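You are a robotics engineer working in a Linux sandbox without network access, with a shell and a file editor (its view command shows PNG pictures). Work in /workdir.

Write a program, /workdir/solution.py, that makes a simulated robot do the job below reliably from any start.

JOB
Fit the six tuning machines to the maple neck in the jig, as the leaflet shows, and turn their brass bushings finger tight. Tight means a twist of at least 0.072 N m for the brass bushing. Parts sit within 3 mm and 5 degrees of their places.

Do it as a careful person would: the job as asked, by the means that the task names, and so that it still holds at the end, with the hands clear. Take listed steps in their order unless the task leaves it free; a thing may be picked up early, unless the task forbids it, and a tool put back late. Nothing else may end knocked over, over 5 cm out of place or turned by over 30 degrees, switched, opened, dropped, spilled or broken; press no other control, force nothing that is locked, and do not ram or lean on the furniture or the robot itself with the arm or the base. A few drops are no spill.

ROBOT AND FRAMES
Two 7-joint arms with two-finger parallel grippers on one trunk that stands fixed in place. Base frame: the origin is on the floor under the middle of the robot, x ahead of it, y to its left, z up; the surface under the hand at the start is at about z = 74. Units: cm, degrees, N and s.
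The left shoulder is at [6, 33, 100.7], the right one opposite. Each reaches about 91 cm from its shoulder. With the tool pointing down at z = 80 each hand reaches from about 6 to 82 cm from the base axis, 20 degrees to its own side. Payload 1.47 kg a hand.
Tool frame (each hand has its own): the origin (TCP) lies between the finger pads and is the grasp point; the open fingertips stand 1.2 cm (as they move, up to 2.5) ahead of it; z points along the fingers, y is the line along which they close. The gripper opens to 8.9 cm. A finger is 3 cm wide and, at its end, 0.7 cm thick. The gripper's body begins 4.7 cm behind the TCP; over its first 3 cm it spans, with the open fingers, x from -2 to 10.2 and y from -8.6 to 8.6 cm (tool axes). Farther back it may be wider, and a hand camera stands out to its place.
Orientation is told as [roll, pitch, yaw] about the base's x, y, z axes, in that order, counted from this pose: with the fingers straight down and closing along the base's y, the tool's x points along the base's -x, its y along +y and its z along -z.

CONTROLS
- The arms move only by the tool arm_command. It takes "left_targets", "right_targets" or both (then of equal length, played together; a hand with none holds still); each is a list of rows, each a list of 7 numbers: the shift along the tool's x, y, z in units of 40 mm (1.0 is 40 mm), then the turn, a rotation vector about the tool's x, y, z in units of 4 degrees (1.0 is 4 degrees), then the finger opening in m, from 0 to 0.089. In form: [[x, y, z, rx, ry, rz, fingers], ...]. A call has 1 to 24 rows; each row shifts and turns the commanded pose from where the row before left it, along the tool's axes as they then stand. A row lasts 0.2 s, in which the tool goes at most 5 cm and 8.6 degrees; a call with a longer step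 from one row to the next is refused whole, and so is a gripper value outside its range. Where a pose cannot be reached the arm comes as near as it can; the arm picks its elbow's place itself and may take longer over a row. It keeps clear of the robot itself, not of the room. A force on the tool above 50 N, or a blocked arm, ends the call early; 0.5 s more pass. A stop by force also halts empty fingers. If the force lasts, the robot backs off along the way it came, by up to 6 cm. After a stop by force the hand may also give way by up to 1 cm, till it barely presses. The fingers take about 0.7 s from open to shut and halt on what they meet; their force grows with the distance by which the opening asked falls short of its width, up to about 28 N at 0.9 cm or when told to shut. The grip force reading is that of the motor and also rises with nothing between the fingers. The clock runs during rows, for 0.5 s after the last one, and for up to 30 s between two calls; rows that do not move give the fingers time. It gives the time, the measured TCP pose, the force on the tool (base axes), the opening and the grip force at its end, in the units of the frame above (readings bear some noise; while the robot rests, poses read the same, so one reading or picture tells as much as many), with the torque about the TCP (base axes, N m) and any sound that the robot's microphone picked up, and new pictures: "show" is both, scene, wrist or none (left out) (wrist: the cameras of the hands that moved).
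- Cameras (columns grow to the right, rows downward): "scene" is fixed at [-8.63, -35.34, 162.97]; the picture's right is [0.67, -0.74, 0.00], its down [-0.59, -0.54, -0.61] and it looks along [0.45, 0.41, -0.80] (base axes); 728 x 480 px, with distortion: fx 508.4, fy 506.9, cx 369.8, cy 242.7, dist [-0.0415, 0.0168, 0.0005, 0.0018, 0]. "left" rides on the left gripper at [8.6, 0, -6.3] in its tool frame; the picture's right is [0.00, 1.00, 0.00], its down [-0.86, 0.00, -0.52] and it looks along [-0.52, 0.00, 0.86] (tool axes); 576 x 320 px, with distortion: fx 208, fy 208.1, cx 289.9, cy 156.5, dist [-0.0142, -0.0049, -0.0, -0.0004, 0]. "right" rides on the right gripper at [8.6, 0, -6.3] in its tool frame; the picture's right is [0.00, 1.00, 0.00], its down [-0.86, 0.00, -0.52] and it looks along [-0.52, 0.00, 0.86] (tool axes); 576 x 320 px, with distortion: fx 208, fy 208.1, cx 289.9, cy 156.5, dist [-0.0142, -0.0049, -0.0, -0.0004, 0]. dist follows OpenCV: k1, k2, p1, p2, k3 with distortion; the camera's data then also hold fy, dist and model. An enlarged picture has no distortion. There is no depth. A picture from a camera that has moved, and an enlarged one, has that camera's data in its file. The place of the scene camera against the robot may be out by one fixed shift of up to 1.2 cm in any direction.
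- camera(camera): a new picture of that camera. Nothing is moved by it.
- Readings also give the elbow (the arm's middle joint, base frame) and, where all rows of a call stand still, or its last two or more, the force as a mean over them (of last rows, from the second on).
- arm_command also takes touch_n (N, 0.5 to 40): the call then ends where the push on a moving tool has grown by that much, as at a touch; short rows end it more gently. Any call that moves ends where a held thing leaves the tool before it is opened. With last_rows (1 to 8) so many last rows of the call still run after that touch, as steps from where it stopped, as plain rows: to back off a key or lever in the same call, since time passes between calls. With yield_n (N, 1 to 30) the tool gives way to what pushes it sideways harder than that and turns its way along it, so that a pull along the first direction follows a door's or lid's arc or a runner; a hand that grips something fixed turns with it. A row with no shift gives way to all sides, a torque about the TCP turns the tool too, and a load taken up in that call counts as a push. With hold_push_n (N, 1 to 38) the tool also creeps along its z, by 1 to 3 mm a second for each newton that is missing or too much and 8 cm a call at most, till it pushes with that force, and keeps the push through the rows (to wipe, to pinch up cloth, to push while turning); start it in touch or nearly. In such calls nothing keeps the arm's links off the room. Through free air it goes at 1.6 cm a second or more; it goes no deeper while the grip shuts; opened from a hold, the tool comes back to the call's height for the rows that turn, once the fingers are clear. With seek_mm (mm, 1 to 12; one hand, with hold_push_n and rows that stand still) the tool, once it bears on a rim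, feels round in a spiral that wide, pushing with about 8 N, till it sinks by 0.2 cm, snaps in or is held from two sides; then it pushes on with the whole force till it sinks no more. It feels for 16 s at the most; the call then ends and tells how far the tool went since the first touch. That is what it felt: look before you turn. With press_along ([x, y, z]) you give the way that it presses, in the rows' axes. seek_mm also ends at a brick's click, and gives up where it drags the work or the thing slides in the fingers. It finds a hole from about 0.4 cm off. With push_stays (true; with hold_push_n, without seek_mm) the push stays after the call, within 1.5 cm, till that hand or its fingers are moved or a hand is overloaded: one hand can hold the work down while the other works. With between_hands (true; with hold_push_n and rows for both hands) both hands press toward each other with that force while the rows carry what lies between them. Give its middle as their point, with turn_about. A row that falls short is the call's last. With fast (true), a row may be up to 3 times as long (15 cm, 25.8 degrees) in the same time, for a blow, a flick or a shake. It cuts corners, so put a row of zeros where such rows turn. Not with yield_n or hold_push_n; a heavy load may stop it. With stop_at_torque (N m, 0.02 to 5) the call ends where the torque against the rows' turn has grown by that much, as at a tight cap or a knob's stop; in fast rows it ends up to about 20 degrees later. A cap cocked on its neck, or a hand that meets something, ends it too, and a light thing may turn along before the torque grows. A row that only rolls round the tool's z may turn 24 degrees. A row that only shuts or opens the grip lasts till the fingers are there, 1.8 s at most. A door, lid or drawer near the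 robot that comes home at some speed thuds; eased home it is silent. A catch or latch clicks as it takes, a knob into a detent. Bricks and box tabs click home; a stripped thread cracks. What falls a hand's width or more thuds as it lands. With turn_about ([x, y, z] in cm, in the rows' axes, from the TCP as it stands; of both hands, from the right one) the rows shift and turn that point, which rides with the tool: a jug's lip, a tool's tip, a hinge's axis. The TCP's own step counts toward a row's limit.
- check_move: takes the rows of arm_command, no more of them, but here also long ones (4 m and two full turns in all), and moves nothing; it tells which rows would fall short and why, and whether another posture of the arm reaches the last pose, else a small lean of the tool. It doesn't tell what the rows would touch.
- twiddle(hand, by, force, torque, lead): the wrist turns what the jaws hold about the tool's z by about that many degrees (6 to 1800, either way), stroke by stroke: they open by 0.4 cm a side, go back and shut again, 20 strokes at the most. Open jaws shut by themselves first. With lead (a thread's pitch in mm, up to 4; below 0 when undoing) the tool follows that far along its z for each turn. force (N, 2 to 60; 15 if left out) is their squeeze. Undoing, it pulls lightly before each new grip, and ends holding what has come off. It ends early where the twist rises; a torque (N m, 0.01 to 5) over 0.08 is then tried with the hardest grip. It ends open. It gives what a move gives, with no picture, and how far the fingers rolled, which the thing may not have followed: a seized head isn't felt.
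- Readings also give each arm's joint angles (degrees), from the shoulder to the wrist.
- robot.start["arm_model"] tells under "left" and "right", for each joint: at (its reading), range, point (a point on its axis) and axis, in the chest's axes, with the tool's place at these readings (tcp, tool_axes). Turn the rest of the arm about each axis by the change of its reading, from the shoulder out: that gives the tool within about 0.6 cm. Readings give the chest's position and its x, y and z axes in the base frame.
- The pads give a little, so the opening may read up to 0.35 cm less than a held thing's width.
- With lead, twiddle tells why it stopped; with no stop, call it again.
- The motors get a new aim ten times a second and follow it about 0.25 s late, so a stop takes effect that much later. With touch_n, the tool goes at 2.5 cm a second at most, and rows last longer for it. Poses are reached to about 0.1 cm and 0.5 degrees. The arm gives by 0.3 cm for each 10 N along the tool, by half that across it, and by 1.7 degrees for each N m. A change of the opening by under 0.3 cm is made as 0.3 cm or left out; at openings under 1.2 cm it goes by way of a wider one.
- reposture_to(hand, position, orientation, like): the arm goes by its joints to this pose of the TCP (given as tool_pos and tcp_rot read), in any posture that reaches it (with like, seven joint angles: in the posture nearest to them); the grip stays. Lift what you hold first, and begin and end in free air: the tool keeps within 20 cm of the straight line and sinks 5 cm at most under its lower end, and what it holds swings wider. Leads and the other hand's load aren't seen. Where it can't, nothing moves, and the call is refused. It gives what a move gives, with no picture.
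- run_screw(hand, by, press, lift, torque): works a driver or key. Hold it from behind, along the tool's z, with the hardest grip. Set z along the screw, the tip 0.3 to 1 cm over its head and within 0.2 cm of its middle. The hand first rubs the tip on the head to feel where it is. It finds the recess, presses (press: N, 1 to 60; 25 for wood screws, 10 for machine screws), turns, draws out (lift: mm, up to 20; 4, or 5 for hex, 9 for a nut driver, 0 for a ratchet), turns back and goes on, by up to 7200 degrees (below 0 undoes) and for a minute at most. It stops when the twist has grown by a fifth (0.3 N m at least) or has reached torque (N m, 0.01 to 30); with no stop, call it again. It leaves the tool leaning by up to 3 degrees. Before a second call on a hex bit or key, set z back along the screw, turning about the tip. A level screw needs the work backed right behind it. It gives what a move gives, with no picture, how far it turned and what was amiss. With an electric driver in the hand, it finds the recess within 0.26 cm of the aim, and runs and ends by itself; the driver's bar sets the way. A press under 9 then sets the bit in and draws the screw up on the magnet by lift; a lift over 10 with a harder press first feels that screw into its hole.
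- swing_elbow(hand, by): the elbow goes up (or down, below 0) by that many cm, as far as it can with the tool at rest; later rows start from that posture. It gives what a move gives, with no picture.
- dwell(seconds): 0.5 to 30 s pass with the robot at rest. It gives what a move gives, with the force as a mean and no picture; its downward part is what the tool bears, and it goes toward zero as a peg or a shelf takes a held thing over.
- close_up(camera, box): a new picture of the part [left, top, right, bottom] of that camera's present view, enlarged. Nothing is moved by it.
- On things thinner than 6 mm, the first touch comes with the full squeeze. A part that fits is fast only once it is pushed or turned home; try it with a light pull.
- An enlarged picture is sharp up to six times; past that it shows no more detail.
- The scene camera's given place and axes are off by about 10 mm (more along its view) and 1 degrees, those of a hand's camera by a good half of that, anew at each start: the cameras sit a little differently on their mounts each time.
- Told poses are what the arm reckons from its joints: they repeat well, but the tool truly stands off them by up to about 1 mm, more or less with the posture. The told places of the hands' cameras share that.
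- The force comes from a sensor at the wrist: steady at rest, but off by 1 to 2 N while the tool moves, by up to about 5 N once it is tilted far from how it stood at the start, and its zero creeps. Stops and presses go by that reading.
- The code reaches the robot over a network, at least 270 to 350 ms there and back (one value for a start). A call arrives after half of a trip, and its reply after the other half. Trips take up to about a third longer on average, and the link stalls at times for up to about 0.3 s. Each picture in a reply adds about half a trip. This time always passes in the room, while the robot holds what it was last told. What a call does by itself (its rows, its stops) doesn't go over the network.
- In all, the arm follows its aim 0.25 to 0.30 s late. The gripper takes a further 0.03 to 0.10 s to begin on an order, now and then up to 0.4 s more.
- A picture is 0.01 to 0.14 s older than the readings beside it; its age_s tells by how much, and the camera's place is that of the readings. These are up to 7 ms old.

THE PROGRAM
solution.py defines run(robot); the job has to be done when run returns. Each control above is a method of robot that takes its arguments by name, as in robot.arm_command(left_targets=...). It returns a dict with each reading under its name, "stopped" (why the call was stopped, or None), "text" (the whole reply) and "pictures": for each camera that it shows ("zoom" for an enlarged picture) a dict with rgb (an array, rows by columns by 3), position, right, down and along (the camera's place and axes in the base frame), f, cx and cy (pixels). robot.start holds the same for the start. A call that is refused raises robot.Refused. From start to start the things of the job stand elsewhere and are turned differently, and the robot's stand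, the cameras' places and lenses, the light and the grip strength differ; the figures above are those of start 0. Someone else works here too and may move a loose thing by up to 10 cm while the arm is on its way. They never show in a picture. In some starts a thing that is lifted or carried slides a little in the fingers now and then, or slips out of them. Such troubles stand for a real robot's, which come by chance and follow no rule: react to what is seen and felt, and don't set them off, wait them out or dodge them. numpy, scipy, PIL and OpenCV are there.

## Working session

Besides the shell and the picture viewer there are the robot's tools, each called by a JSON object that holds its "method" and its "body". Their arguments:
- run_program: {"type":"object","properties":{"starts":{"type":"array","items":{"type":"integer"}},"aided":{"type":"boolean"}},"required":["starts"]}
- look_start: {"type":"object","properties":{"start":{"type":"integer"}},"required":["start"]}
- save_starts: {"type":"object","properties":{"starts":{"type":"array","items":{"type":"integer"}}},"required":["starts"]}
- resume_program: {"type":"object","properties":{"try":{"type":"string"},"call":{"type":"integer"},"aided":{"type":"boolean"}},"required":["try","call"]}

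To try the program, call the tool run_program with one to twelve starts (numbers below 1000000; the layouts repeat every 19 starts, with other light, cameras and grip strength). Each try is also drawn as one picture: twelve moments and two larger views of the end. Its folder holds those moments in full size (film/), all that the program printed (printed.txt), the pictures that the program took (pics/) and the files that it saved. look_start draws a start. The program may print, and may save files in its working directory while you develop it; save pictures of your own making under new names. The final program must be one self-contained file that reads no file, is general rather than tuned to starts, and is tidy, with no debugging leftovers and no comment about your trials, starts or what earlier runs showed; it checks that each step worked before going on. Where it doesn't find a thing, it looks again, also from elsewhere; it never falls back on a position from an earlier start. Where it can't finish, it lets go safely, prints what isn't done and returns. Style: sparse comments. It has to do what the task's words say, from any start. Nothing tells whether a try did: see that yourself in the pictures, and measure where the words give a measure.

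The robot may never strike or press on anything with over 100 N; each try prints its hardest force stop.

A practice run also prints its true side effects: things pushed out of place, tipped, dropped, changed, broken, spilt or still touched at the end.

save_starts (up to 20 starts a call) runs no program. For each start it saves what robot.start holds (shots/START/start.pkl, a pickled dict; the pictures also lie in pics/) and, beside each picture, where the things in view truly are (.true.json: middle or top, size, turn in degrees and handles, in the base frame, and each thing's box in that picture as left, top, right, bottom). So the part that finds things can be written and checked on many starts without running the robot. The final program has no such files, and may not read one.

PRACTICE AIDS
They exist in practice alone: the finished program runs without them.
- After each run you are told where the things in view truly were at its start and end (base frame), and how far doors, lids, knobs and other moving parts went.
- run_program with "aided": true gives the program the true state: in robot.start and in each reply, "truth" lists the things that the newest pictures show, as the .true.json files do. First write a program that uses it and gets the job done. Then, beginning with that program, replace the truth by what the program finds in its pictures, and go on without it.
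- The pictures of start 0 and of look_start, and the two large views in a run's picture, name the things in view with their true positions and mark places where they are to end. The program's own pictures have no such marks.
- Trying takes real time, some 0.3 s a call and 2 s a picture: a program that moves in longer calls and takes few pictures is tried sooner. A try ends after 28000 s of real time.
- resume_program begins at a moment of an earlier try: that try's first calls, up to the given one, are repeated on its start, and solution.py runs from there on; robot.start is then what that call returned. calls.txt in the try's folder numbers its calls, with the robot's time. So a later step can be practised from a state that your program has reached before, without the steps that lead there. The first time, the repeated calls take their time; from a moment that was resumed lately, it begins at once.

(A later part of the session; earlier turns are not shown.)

```bash
cd /workdir/runs; awk '/STEP fit_bushing \(0/,/END/' 017_start8/log.txt | sed 's/J [-0-9 ]* w/w/'| cut -c1-230 | head -60
```

```text
 428 STEP fit_bushing (0,) call 229 real 341
 431    mv l [ 26.98  44.96 105.02] [89.8  0.2 -0.2] u-120 w 6.99 F [0.2, 0.5, 0.3] M [-0.08, 0.05, 0.01] miss [-0.02 -0.04  0.02] 
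 434    mv r [ 34.04 -22.12 101.96] [91.5 -0.2 -0.1] u-109 w 7.99 F [0.1, 0.7, 0.7] M [-0.11, 0.03, 0.0] miss [ 0.04 -0.12 -0.04] 
 436    mv r [ 34.01 -22.01 102.  ] [91.3 -0.1 -0.1] u-110 w 7.99 F [-0.3, 0.5, 0.1] M [-0.08, -0.04, 0.0] miss [ 0.01 -0.01  0.  ] 
 439    mv r [40.31  6.64 85.37] [99.8  0.2 -0.1] u-130 w 7.99 F [-0.3, 0.4, 0.5] M [-0.07, -0.04, 0.0] miss [-0.15 -0.01 -0.07] 
 439   truth ('mapl', [48.5, 34.6, 79.0], -90.0, 0)
 439   pic 72 inspect
 443    mv r [38.81  7.72 85.42] [180.   11.8   0.1] u-63 w 7.99 F [-0.3, -0.1, 0.1] M [0.0, -0.05, 0.01] miss [ 0.02 -0.04  0.02] 
 443   truth ('mapl', [48.5, 34.6, 79.0], -90.0, 0)
 443   pic 73 inspect
 443   identify bushing [72, 73] 0.84 [40.06  7.52 74.26] y59.1 t2.7 foot 74.24
 443 PRINT a bushing cannot be got at; trying again
 447    mv l [ 26.98  44.92 105.  ] [89.8 -0.1 -0.1] u-120 w 6.99 F [0.1, 0.0, 0.6] M [0.01, 0.01, 0.01] miss [-0.01 -0.06 -0.01] 
 448    mv r [38.8   7.71 85.45] [-179.9   11.8    0. ] u-62 w 7.99 F [-0.2, 0.2, 0.3] M [-0.03, -0.03, -0.01] miss [-0.   -0.03  0.04] 
 449    mv r [38.8   7.69 86.02] [-179.9   11.8    0. ] u-62 w 7.99 F [0.0, 0.2, 0.1] M [-0.04, 0.01, 0.0] miss [ 0.   -0.02  0.02] 
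 453    mv r [40.51  6.64 85.48] [100.1  -0.1  -0.2] u-129 w 7.99 F [-0.4, 0.2, 0.1] M [-0.04, -0.06, 0.0] miss [ 0.07 -0.01  0.04] 
 453   truth ('mapl', [48.5, 34.6, 79.0], -90.0, 0)
 453   pic 74 inspect
 456    mv r [38.78  7.75 85.37] [-179.9   12.2    0.1] u-63 w 7.99 F [-0.1, 0.5, 0.3] M [-0.07, 0.0, -0.02] miss [ 0.01 -0.01 -0.03] 
 456   truth ('mapl', [48.5, 34.6, 79.0], -90.0, 0)
 456   pic 75 inspect
 456   identify bushing [74, 75] 0.82 [40.01  7.51 74.22] y1.5 t1.4 foot 74.21
 456 PRINT a bushing cannot be got at; trying again
 460    mv l [ 26.98  44.92 105.  ] [89.8 -0.1 -0.1] u-120 w 6.99 F [-0.3, 0.2, 0.0] M [-0.03, -0.05, 0.02] miss [-0.   -0.03 -0.  ] 
 462    mv r [38.77  7.77 85.37] [180.   12.2   0.1] u-63 w 7.99 F [-0.1, 0.6, 0.0] M [-0.08, -0.02, -0.02] miss [-0.01  0.02 -0.02] 
 463    mv r [38.83  7.77 86.03] [180.   12.2   0.1] u-63 w 7.99 F [0.1, 0.8, 0.2] M [-0.12, 0.03, -0.02] miss [0.06 0.   0.03] 
 466    mv r [43.5  -4.94 85.42] [87.7 -0.2  0.4] u-129 w 7.99 F [-0.4, 0.7, 0.5] M [-0.11, -0.05, 0.0] miss [-0.    0.06 -0.02] 
 466   truth ('mapl', [48.5, 34.6, 79.0], -90.0, 0)
 466   pic 76 inspect
 470    mv r [44.22 -4.03 85.42] [167.8  -0.1   0.1] u-49 w 7.99 F [0.3, 0.4, 0.5] M [-0.07, 0.05, 0.01] miss [ 0.   -0.01 -0.02] 
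 470   truth ('mapl', [48.5, 34.6, 79.0], -90.0, 0)
 470   pic 77 inspect
 470   identify bushing [76, 77] 0.91 [43.34 -4.06 74.23] y91.6 t0.4 foot 74.23
 474    mv r [43.32 -4.07 80.78] [91.7  0.   0. ] u-126 w 2.33 F [0.2, 0.7, 0.9] M [-0.09, 0.01, 0.01] miss [-0.02 -0.   -0.04] 
 474   truth ('mapl', [48.5, 34.6, 79.0], -90.0, 0)
 474   pic 78 pick
 474   fit pick [78] 0.97 [43.32 -4.07 74.24] y91.5 t0.0 d [-0.02  0.   -0.  ] [ 0.   0.  -0.1]
 476    mv r [43.35 -4.07 80.12] [91.7  0.   0. ] u-126 w 2.33 F [-0.3, 0.5, 0.6] M [-0.08, -0.05, 0.01] miss [ 0.03 -0.    0.  ] 
 478    mv r [43.31 -4.09 77.86] [91.2  0.   0. ] u-127 w 2.33 F [0.0, 0.6, 0.8] M [-0.1, 0.01, 0.01] miss [-0.01 -0.02  0.04] 
 479    mv r [43.32 -4.08 77.89] [91.2  0.  -0.1] u-127 w 1.15 F [-0.1, 0.6, 0.9] M [-0.08, -0.02, 0.01] miss [ 0.   -0.    0.05] 
 480    mv r [43.26 -4.11 80.82] [91.2  0.   0. ] u-127 w 1.15 F [0.0, 0.4, 0.0] M [-0.07, 0.0, -0.01] miss [-0.06 -0.03 -0.04] 
 485    mv r [46.21  4.29 85.66] [-161.6    0.1    0. ] u-24 w 0.0 F [0.0, -0.1, 0.1] M [0.0, 0.0, 0.01] miss [-1.73 -5.28 -0.03] ['stopped in row 16 (right hand): the held thing left the tool; the commanded pose is now the measur
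 485 PRINT the bushing slipped out of the fingers; trying again
 486    mv l [ 26.98  44.92 105.  ] [89.8 -0.1 -0.1] u-120 w 6.99 F [-0.1, 0.2, 0.2] M [-0.01, 0.0, 0.01] miss [-0.   -0.01 -0.  ] 
 487    mv r [46.19  4.31 85.66] [-161.7    0.1    0. ] u-25 w 2.29 F [0.0, 0.1, 0.3] M [-0.02, 0.0, 0.01] miss [-0.02  0.02  0.  ] 
 488    mv r [46.19  4.31 85.66] [-161.7    0.1    0. ] u-25 w 2.29 F [0.0, 0.1, 0.3] M [-0.02, 0.0, 0.0] miss [-0.01  0.01  0.  ] 
 490    mv r [46.17  4.33 86.  ] [-161.7    0.1    0. ] u-25 w 2.29 F [-0.3, 0.4, 0.6] M [-0.06, -0.05, -0.01] miss [-0.02  0.02  0.  ] 
 493    mv r [46.48  3.41 85.39] [92.9 -0.2 -0.1] u-129 w 2.29 F [0.1, 0.5, 0.9] M [-0.09, 0.03, 0.01] miss [-0.03  0.01 -0.05] 
 493   truth ('mapl', [48.5, 34.6, 79.0], -90.0, 0)
 493   pic 79 inspect
 497    mv r [47.12  4.38 85.46] [173.2  -0.1   0. ] u-49 w 2.29 F [0.3, 0.2, 0.2] M [-0.03, 0.05, 0.0] miss [-0.01 -0.05  0.02] 
 497   truth ('mapl', [48.5, 34.6, 79.0], -90.0, 0)
 497   pic 80 inspect
 497   identify bushing [79, 80] 0.91 [43.96  4.67 75.29] y83.7 t106.9 foot 74.26
 497 PRINT a bushing cannot be got at; trying again
 501    mv l [ 26.98  44.92 105.  ] [89.8 -0.1 -0.1] u-120 w 6.99 F [-0.1, 0.3, 0.4] M [-0.04, -0.01, 0.01] miss [-0.   -0.01 -0.  ] 
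 502    mv r [47.11  4.38 85.48] [173.1  -0.1   0. ] u-49 w 2.29 F [0.3, 0.2, 0.3] M [-0.04, 0.05, -0.01] miss [-0.01 -0.03  0.03] 
 504    mv r [47.12  4.37 85.95] [173.1  -0.1   0. ] u-49 w 2.29 F [0.0, 0.4, 0.5] M [-0.07, 0.0, -0.01] miss [ 0.01 -0.01 -0.05] 
 507    mv r [53.83 -5.91 85.56] [80.  0.  0.] u-130 w 2.29 F [-0.1, 0.6, 0.4] M [-0.09, -0.01, 0.0] miss [-0.01  0.08  0.12] 
 507   truth ('mapl', [48.5, 34.6, 79.0], -90.0, 0)
```

```bash
cd /workdir/runs; awk '$1>=695 && $1<=775' 017_start2/log.txt | grep -v truth | cut -c1-250 | sed 's/J [-0-9 ]* w/w/' | head -40; echo;  awk '$1>=1290 && $1<=1384' 017_start2/log.txt | grep -v -E "truth|genexpr|mv l" | sed 's/J [-0-9 ]* w/w/' | cut -c1-220; grep -h -o '"foot_top_z": \[[0-9.]*' ../shots/*/pics/*scene*.true.json | sort | uniq -c
```

```text
 696    mv r [46.12  8.43 85.44] [-39.   -0.2  -0.1] u95 w 1.2 F [-0.1, -0.4, 0.2] M [0.09, -0.01, 0.0] miss [ 0.06 -0.02  0.02] 
 698    mv r [50.64  8.18 85.46] [ 0.  -0.2 -0.2] u137 w 1.2 F [-0.1, -0.3, 0.4] M [0.02, -0.03, 0.01] miss [ 0.01 -0.04  0.04] 
 698   pic 93 start_bushing
 698   fit gauge [93] 1.00 [50.55  8.22 81.9 ] y-0.0 t0.3 d [ 0.04 -0.01  0.  ] [-0.2 -0.1  0.1]
 698   fit start_bushing [93] 0.82 [50.57  8.2  77.7 ] y-0.0 t0.0 d [-0.01 -0.02 -0.  ] [-0.  0.  0.]
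 700    mv r [50.63  8.26 84.11] [-0.  -0.1 -0.1] u137 w 1.2 F [0.0, -0.2, -0.2] M [0.05, 0.01, 0.0] miss [-0.03  0.05 -0.01] 
 701    mv r [50.64  8.23 84.1 ] [ 0.  -0.1  0.1] u137 w 1.2 F [-0.2, -0.4, -0.1] M [0.07, -0.03, 0.01] miss [-0.02  0.02 -0.02] 
 705    mv r [50.66  8.21 82.37] [ 0.  -0.2  0. ] u137 w 1.2 F [0.0, -0.2, 0.4] M [0.04, -0.09, 0.01] miss [0.  0.  0.4] ["stopped in row 14 (right hand): the force on the tool changed by as much as was asked; the commanded 
 706    mv r [50.66  8.21 82.36] [ 0.  -0.2  0. ] u137 w 2.04 F [-0.4, -0.4, 0.2] M [0.06, -0.05, 0.01] miss [ 0.    0.   -0.01] 
 707    mv r [50.55  8.18 82.47] [0.  0.3 0.2] u138 w 2.04 F [-0.2, -0.4, -0.1] M [0.07, -0.02, 0.01] miss [-0.02 -0.02  0.02] 
 709    mv r [50.55  8.2  82.47] [0.  0.3 0.1] u138 w 1.2 F [-0.1, -0.1, -0.2] M [0.05, -0.04, 0.01] miss [-0.01  0.01  0.01] 
 710    mv r [50.55  8.22 82.46] [-16.6   0.3  -0. ] u121 w 1.2 F [-0.7, 0.1, 0.2] M [0.05, 0.0, 0.0] miss [-0.    0.02 -0.  ] ['stopped in row 3 (right hand): the torque grew by the amount asked; the commanded pose is now t
 712    mv r [50.56  8.22 82.46] [-16.7   0.4   0. ] u121 w 1.95 F [-0.1, -0.3, -0.1] M [0.06, -0.01, 0.01] miss [0.01 0.   0.  ] 
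 718    mv r [50.57  8.23 82.44] [-76.6   0.4  -0.3] u61 w 1.92 F [0.0, -0.5, 0.0] M [0.08, -0.01, 0.01] miss  ['fingers rolled: 60.0', 'strokes: 1']
 725    mv r [50.59  8.22 82.42] [-136.7   -0.1   -0.3] u1 w 1.92 F [-0.2, -0.3, 0.0] M [0.05, -0.03, 0.0] miss  ['fingers rolled: 60.0', 'strokes: 1']
 732    mv r [50.61  8.19 82.41] [163.3  -0.3  -0.2] u-59 w 1.92 F [-0.3, -0.6, -0.1] M [0.11, -0.04, 0.0] miss  ['fingers rolled: 60.0', 'strokes: 1']
 739    mv r [50.6   8.18 82.39] [103.   -0.2   0.1] u-119 w 1.92 F [-0.1, -0.6, -0.2] M [0.09, -0.01, 0.0] miss  ['fingers rolled: 60.0', 'strokes: 1']
 740    mv r [50.52  8.12 84.86] [103.   -0.2   0.1] u-120 w 1.92 F [-0.2, -0.7, -0.5] M [0.11, -0.03, 0.01] miss [-0.08 -0.06 -0.03] 
 740   pic 94 sight_bushing
 740   fit <genexpr> [94] 0.79 [50.57  8.2  78.83] y-8.8 t0.1 d [-0.   -0.    0.57] [ 0.1 -0.  -8.8]
 740   fit <genexpr> [94] 0.52 [50.57  8.21 78.67] y37.0 t0.3 d [0.   0.   0.41] [ 0.3 -0.  17. ]
 740   fit <genexpr> [94] 0.54 [50.57  8.2  78.36] y40.7 t0.2 d [-0.   -0.01  0.11] [0.2 0.1 0.7]
 740 PRINT the bushing is not tight; trying again
 742    mv l [ 27.08  44.94 105.1 ] [90.2 -0.3  0. ] u-119 w 6.99 F [-0.2, 0.2, -0.8] M [-0.06, -0.04, 0.01] miss [ 0.05 -0.03  0.05] 
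 743    mv r [50.53  8.16 84.86] [103.   -0.2   0.1] u-120 w 1.92 F [0.0, -0.6, -0.2] M [0.09, 0.0, 0.0] miss [-0.03  0.01 -0.02] 
 745    mv r [50.56  8.18 86.04] [103.1  -0.2  -0. ] u-119 w 1.92 F [-0.3, -0.6, -0.1] M [0.09, -0.04, 0.0] miss [0.03 0.02 0.04] 
 750    mv r [50.54  8.22 85.3 ] [-70.5   0.   -0.2] u67 w 1.92 F [0.2, -0.7, -0.2] M [0.1, 0.02, 0.01] miss [-0.02  0.03  0.1 ] 
 753    mv r [50.58  8.16 84.99] [-8.8  0.  -0.1] u128 w 1.92 F [-0.2, -0.5, 0.0] M [0.08, -0.03, 0.0] miss [ 0.01 -0.04  0.06] 
 753   pic 95 sight_bushing
 753   fit <genexpr> [95] 0.99 [50.58  8.21 78.8 ] y-16.6 t0.2 d [ 0.01  0.01 -0.02] [-0.2  0.2 -7.8]
 753   fit <genexpr> [95] 0.94 [50.57  8.22 78.83] y-8.0 t0.2 d [-0.    0.01  0.01] [  0.1  -0.1 -19.2]
 753   fit <genexpr> [95] 1.00 [50.58  8.21 78.8 ] y43.7 t0.2 d [ 0.02  0.01 -0.03] [-0.1  0.2 12.6]
 755    mv r [50.59  8.16 84.47] [-16.2   0.   -0.1] u121 w 1.92 F [-0.1, -0.7, 0.1] M [0.11, -0.02, 0.01] miss [ 0.01 -0.06  0.07] 
 757    mv r [50.56  8.23 82.42] [-16.6   0.   -0.1] u121 w 1.92 F [-0.2, -0.6, 0.1] M [0.1, -0.04, 0.0] miss [-0.02  0.01  0.02] 
 758    mv r [50.57  8.22 82.44] [-16.6   0.   -0.1] u121 w 1.92 F [-0.3, -0.5, -0.1] M [0.08, -0.05, 0.0] miss [-0.01  0.    0.04] 
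 760    mv r [50.58  8.23 82.45] [-16.1   0.    0. ] u121 w 1.2 F [-0.5, -0.9, 2.0] M [0.05, 0.0, 0.0] miss [0.   0.01 0.03] 
 762    mv r [50.6   8.21 82.43] [-136.4    0.1   -0.4] u1 w 1.2 F [0.0, -0.4, 0.3] M [0.13, -0.03, 0.0] miss [ 0.02 -0.01 -0.  ] 
 764    mv r [50.6   8.21 82.42] [-136.2    0.1   -0.4] u1 w 2.01 F [-0.2, -0.6, 0.0] M [0.1, -0.03, 0.0] miss [ 0.01 -0.01 -0.01] 
 766    mv r [50.58  8.25 82.42] [-16.    0.    0.2] u121 w 2.01 F [-0.1, -0.8, 0.4] M [0.13, -0.02, 0.0] miss [-0.01  0.04 -0.01] 
 767    mv r [50.58  8.21 82.32] [-16.2   0.    0.2] u121 w 2.01 F [-0.2, -0.7, 0.1] M [0.11, -0.03, 0.0] miss [-0.   -0.01 -0.05] 

1291    mv r [46.3  12.07 81.87] [ 0.2 -0.2  0. ] u132 w 1.95 F [-0.4, -0.6, -0.6] M [0.11, -0.06, 0.01] miss [-0.07  0.07 -0.02] 
1292    mv r [46.33 12.04 81.86] [ 0.  -0.2 -0.1] u132 w 1.95 F [0.1, -0.5, -0.1] M [0.08, 0.01, 0.01] miss [-0.04  0.06 -0.02] 
1293    mv r [46.33 12.04 81.85] [ 0.  -0.1  0. ] u132 w 1.2 F [0.2, -0.7, -0.2] M [0.1, 0.03, 0.01] miss [-0.02  0.03 -0.02] 
1296    mv r [46.4  12.03 81.83] [-120.3   -0.    -0.2] u12 w 1.2 F [2.8, 3.0, -0.3] M [0.17, -0.06, 0.04] miss [ 0.06  0.   -0.03] 
1297    mv r [46.4  12.03 81.83] [-120.5    0.    -0.2] u12 w 1.95 F [0.0, -0.6, -0.1] M [0.09, 0.0, 0.01] miss [ 0.03  0.   -0.02] 
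1299    mv r [46.38 11.9  81.9 ] [-0.3  0.   0. ] u132 w 1.95 F [-0.3, -1.5, -0.5] M [0.19, -0.05, 0.01] miss [-0.   -0.13  0.06] 
1300    mv r [46.37 11.9  81.91] [-0.3  0.   0. ] u132 w 1.95 F [0.0, -0.6, -0.4] M [0.1, 0.0, 0.01] miss [ 0.   -0.08  0.06] 
1302    mv r [46.32 12.01 81.91] [0.2 0.  0. ] u132 w 1.2 F [-0.1, -0.5, -0.2] M [0.11, -0.04, 0.0] miss [-0.05  0.07  0.03] 
1303    mv r [46.39 11.99 82.14] [-7.4  0.   0. ] u125 w 0.57 F [-0.2, -1.5, 3.6] M [0.04, -0.02, 0.0] miss [0.05 0.01 0.25] ['stopped in row 2 (right hand): the torque grew by the amount asked; the commanded pose is now
1304    mv r [46.37 12.   81.92] [-7.4  0.   0.1] u125 w 2.01 F [0.0, -0.7, -0.3] M [0.11, -0.01, 0.0] miss [-0.02  0.01 -0.22] 
1312    mv r [46.38 11.92 82.1 ] [-67.3   0.2   0. ] u65 w 1.29 F [0.2, -0.5, -0.2] M [0.08, 0.03, 0.01] miss  ['fingers rolled: 60.0', 'strokes: 1']
1319    mv r [46.41 12.04 82.17] [-127.4    0.    -0.1] u5 w 1.29 F [0.0, -0.5, -0.5] M [0.07, -0.01, 0.01] miss  ['fingers rolled: 60.0', 'strokes: 1']
1326    mv r [46.43 11.98 82.16] [172.7  -0.2  -0.3] u-55 w 1.29 F [-0.1, -0.6, -0.3] M [0.1, -0.02, 0.0] miss  ['fingers rolled: 60.0', 'strokes: 1']
1334    mv r [46.4  11.96 82.16] [112.7  -0.1   0.2] u-115 w 1.29 F [-0.2, -0.5, -0.3] M [0.09, -0.03, 0.01] miss  ['fingers rolled: 60.0', 'strokes: 1']
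1335    mv r [46.39 11.96 84.64] [112.7  -0.1   0.2] u-115 w 2.01 F [0.0, -0.5, -0.4] M [0.08, -0.01, 0.0] miss [-0.01  0.   -0.02] 
1335   pic 106 sight_bushing
1335 PRINT the bushing is not tight; trying again
1338    mv r [46.39 11.96 84.62] [112.7  -0.1   0.2] u-115 w 2.01 F [0.1, -0.5, -0.4] M [0.08, 0.0, 0.0] miss [-0.01  0.   -0.03] 
1339    mv r [46.36 11.94 86.08] [112.7  -0.1   0.2] u-115 w 2.01 F [-0.1, -0.4, -0.4] M [0.07, -0.02, 0.01] miss [-0.03 -0.02  0.08] 
1345    mv r [46.36 11.99 84.54] [-61.1  -0.1   0.4] u71 w 2.01 F [0.1, -0.5, 0.0] M [0.07, 0.01, 0.01] miss [-0.01 -0.   -0.15] 
1347    mv r [46.37 11.97 84.26] [-14.4   0.1   0.1] u118 w 2.01 F [0.1, -0.5, 0.0] M [0.08, 0.01, 0.01] miss [ 0.01 -0.03 -0.1 ] 
1347   pic 107 sight_bushing
1349    mv r [46.41 11.94 83.85] [-16.8   0.    0.1] u115 w 2.01 F [0.1, -0.5, -0.2] M [0.08, 0.01, 0.01] miss [ 0.04 -0.07 -0.07] 
1351    mv r [46.4  12.   81.94] [-17.2   0.1   0. ] u115 w 2.01 F [0.0, -0.5, -0.3] M [0.08, 0.0, 0.01] miss [ 0.03 -0.01  0.02] 
1352    mv r [46.4  12.02 81.98] [-17.2   0.1   0.1] u115 w 2.01 F [0.0, -0.5, -0.3] M [0.09, 0.0, 0.01] miss [0.03 0.01 0.06] 
1354    mv r [46.43 12.03 82.14] [-16.7   0.    0.1] u115 w 0.6 F [0.1, -2.4, 3.4] M [0.07, -0.01, 0.01] miss [0.04 0.01 0.19] 
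1354 PRINT the fingers do not hold the bushing; trying again
1356    mv r [46.35 12.05 81.95] [-16.7   0.    0.1] u115 w 1.8 F [0.1, -0.3, -0.1] M [0.05, 0.02, 0.01] miss [-0.06  0.03 -0.1 ] 
1358    mv r [46.31 12.07 85.98] [-16.7  -0.1   0.1] u115 w 1.8 F [-0.1, -0.4, -0.2] M [0.07, -0.02, 0.01] miss [-0.04  0.02 -0.02] 
1360    mv r [46.35 11.97 84.38] [-17.    0.   -0.2] u115 w 2.13 F [0.0, -0.6, -0.1] M [0.1, 0.0, 0.01] miss [-0.02 -0.04 -0.04] 
1360   pic 108 sight_bushing
1362    mv r [46.38 12.01 83.83] [-16.4   0.   -0.2] u115 w 2.13 F [-0.1, -0.5, -0.4] M [0.07, -0.01, 0.01] miss [-0.01 -0.   -0.01] 
1364    mv r [46.43 11.97 81.76] [-16.5   0.   -0.2] u115 w 2.13 F [-0.2, -0.7, -0.2] M [0.11, -0.04, 0.01] miss [ 0.04 -0.04 -0.08] 
1365    mv r [46.42 11.99 81.79] [-16.5   0.   -0.2] u115 w 2.13 F [-0.2, -0.6, -0.1] M [0.09, -0.04, 0.01] miss [ 0.03 -0.02 -0.05] 
1366    mv r [46.31 12.01 81.79] [-16.2   0.    0. ] u116 w 1.2 F [-0.3, -0.6, -0.2] M [0.11, -0.02, 0.01] miss [-0.09  0.01 -0.02] 
1368    mv r [46.29 12.02 81.79] [-18.5   0.    0. ] u113 w 1.2 F [-1.0, 0.2, -0.1] M [0.09, -0.01, -0.04] miss [-0.07  0.01 -0.01] ['stopped in row 2 (right hand): the torque grew by the amount asked; the commanded pose
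1369    mv r [46.3  12.01 81.79] [-18.4   0.    0. ] u113 w 1.95 F [0.2, -0.4, -0.3] M [0.06, 0.02, 0.01] miss [ 0.01 -0.01  0.  ] 
1380    mv r [46.26 12.04 81.79] [-22.9   0.    0. ] u109 w 1.92 F [0.3, -0.4, -0.1] M [0.06, 0.05, 0.0] miss  ['fingers rolled: 1.0', 'strokes: 2', 'stopped: the twist at the wrist rose to the torque asked for']
1382    mv r [46.3  12.03 84.24] [-22.9   0.1  -0. ] u109 w 1.92 F [0.0, -0.4, -0.5] M [0.07, 0.0, 0.0] miss [ 0.04 -0.01 -0.05] 
1382   pic 109 sight_bushing
1382 STEP fit_bushing (4,) call 753 real 1440
      2 "foot_top_z": [73.4
    564 "foot_top_z": [74.0
     16 "foot_top_z": [75.0
```

```bash
cd /workdir; git status --short | head; wc -l src/*.py dev/*.py
```

```text
   100 src/a_base.py
    71 src/b_shapes.py
   277 src/c_view.py
    33 src/d_jig.py
   123 src/e_room.py
   248 src/f_arm.py
    39 src/g_neck.py
   219 src/g_parts.py
   150 src/j_scout.py
   167 src/k_handle.py
   278 src/l_job.py
    50 dev/c1.py
    26 dev/c2.py
    17 dev/data.py
    16 dev/e1.py
    43 dev/e2.py
    68 dev/e3.py
    25 dev/e4.py
    35 dev/e5.py
    20 dev/e6.py
    12 dev/e7.py
    10 dev/e8.py
    27 dev/layouts.py
    86 dev/lib.py
    14 dev/m1.py
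    59 dev/m2.py
    11 dev/m3.py
    70 dev/m4.py
    27 dev/m5.py
    23 dev/m6.py
    28 dev/mock.py
    15 dev/mont.py
  1705 dev/sol.py
    80 dev/spy.py
    14 dev/t1.py
    19 dev/t2.py
    12 dev/t3.py
    30 dev/t4.py
    28 dev/t5.py
    18 dev/t6.py
    36 dev/vis.py
  4329 total
```

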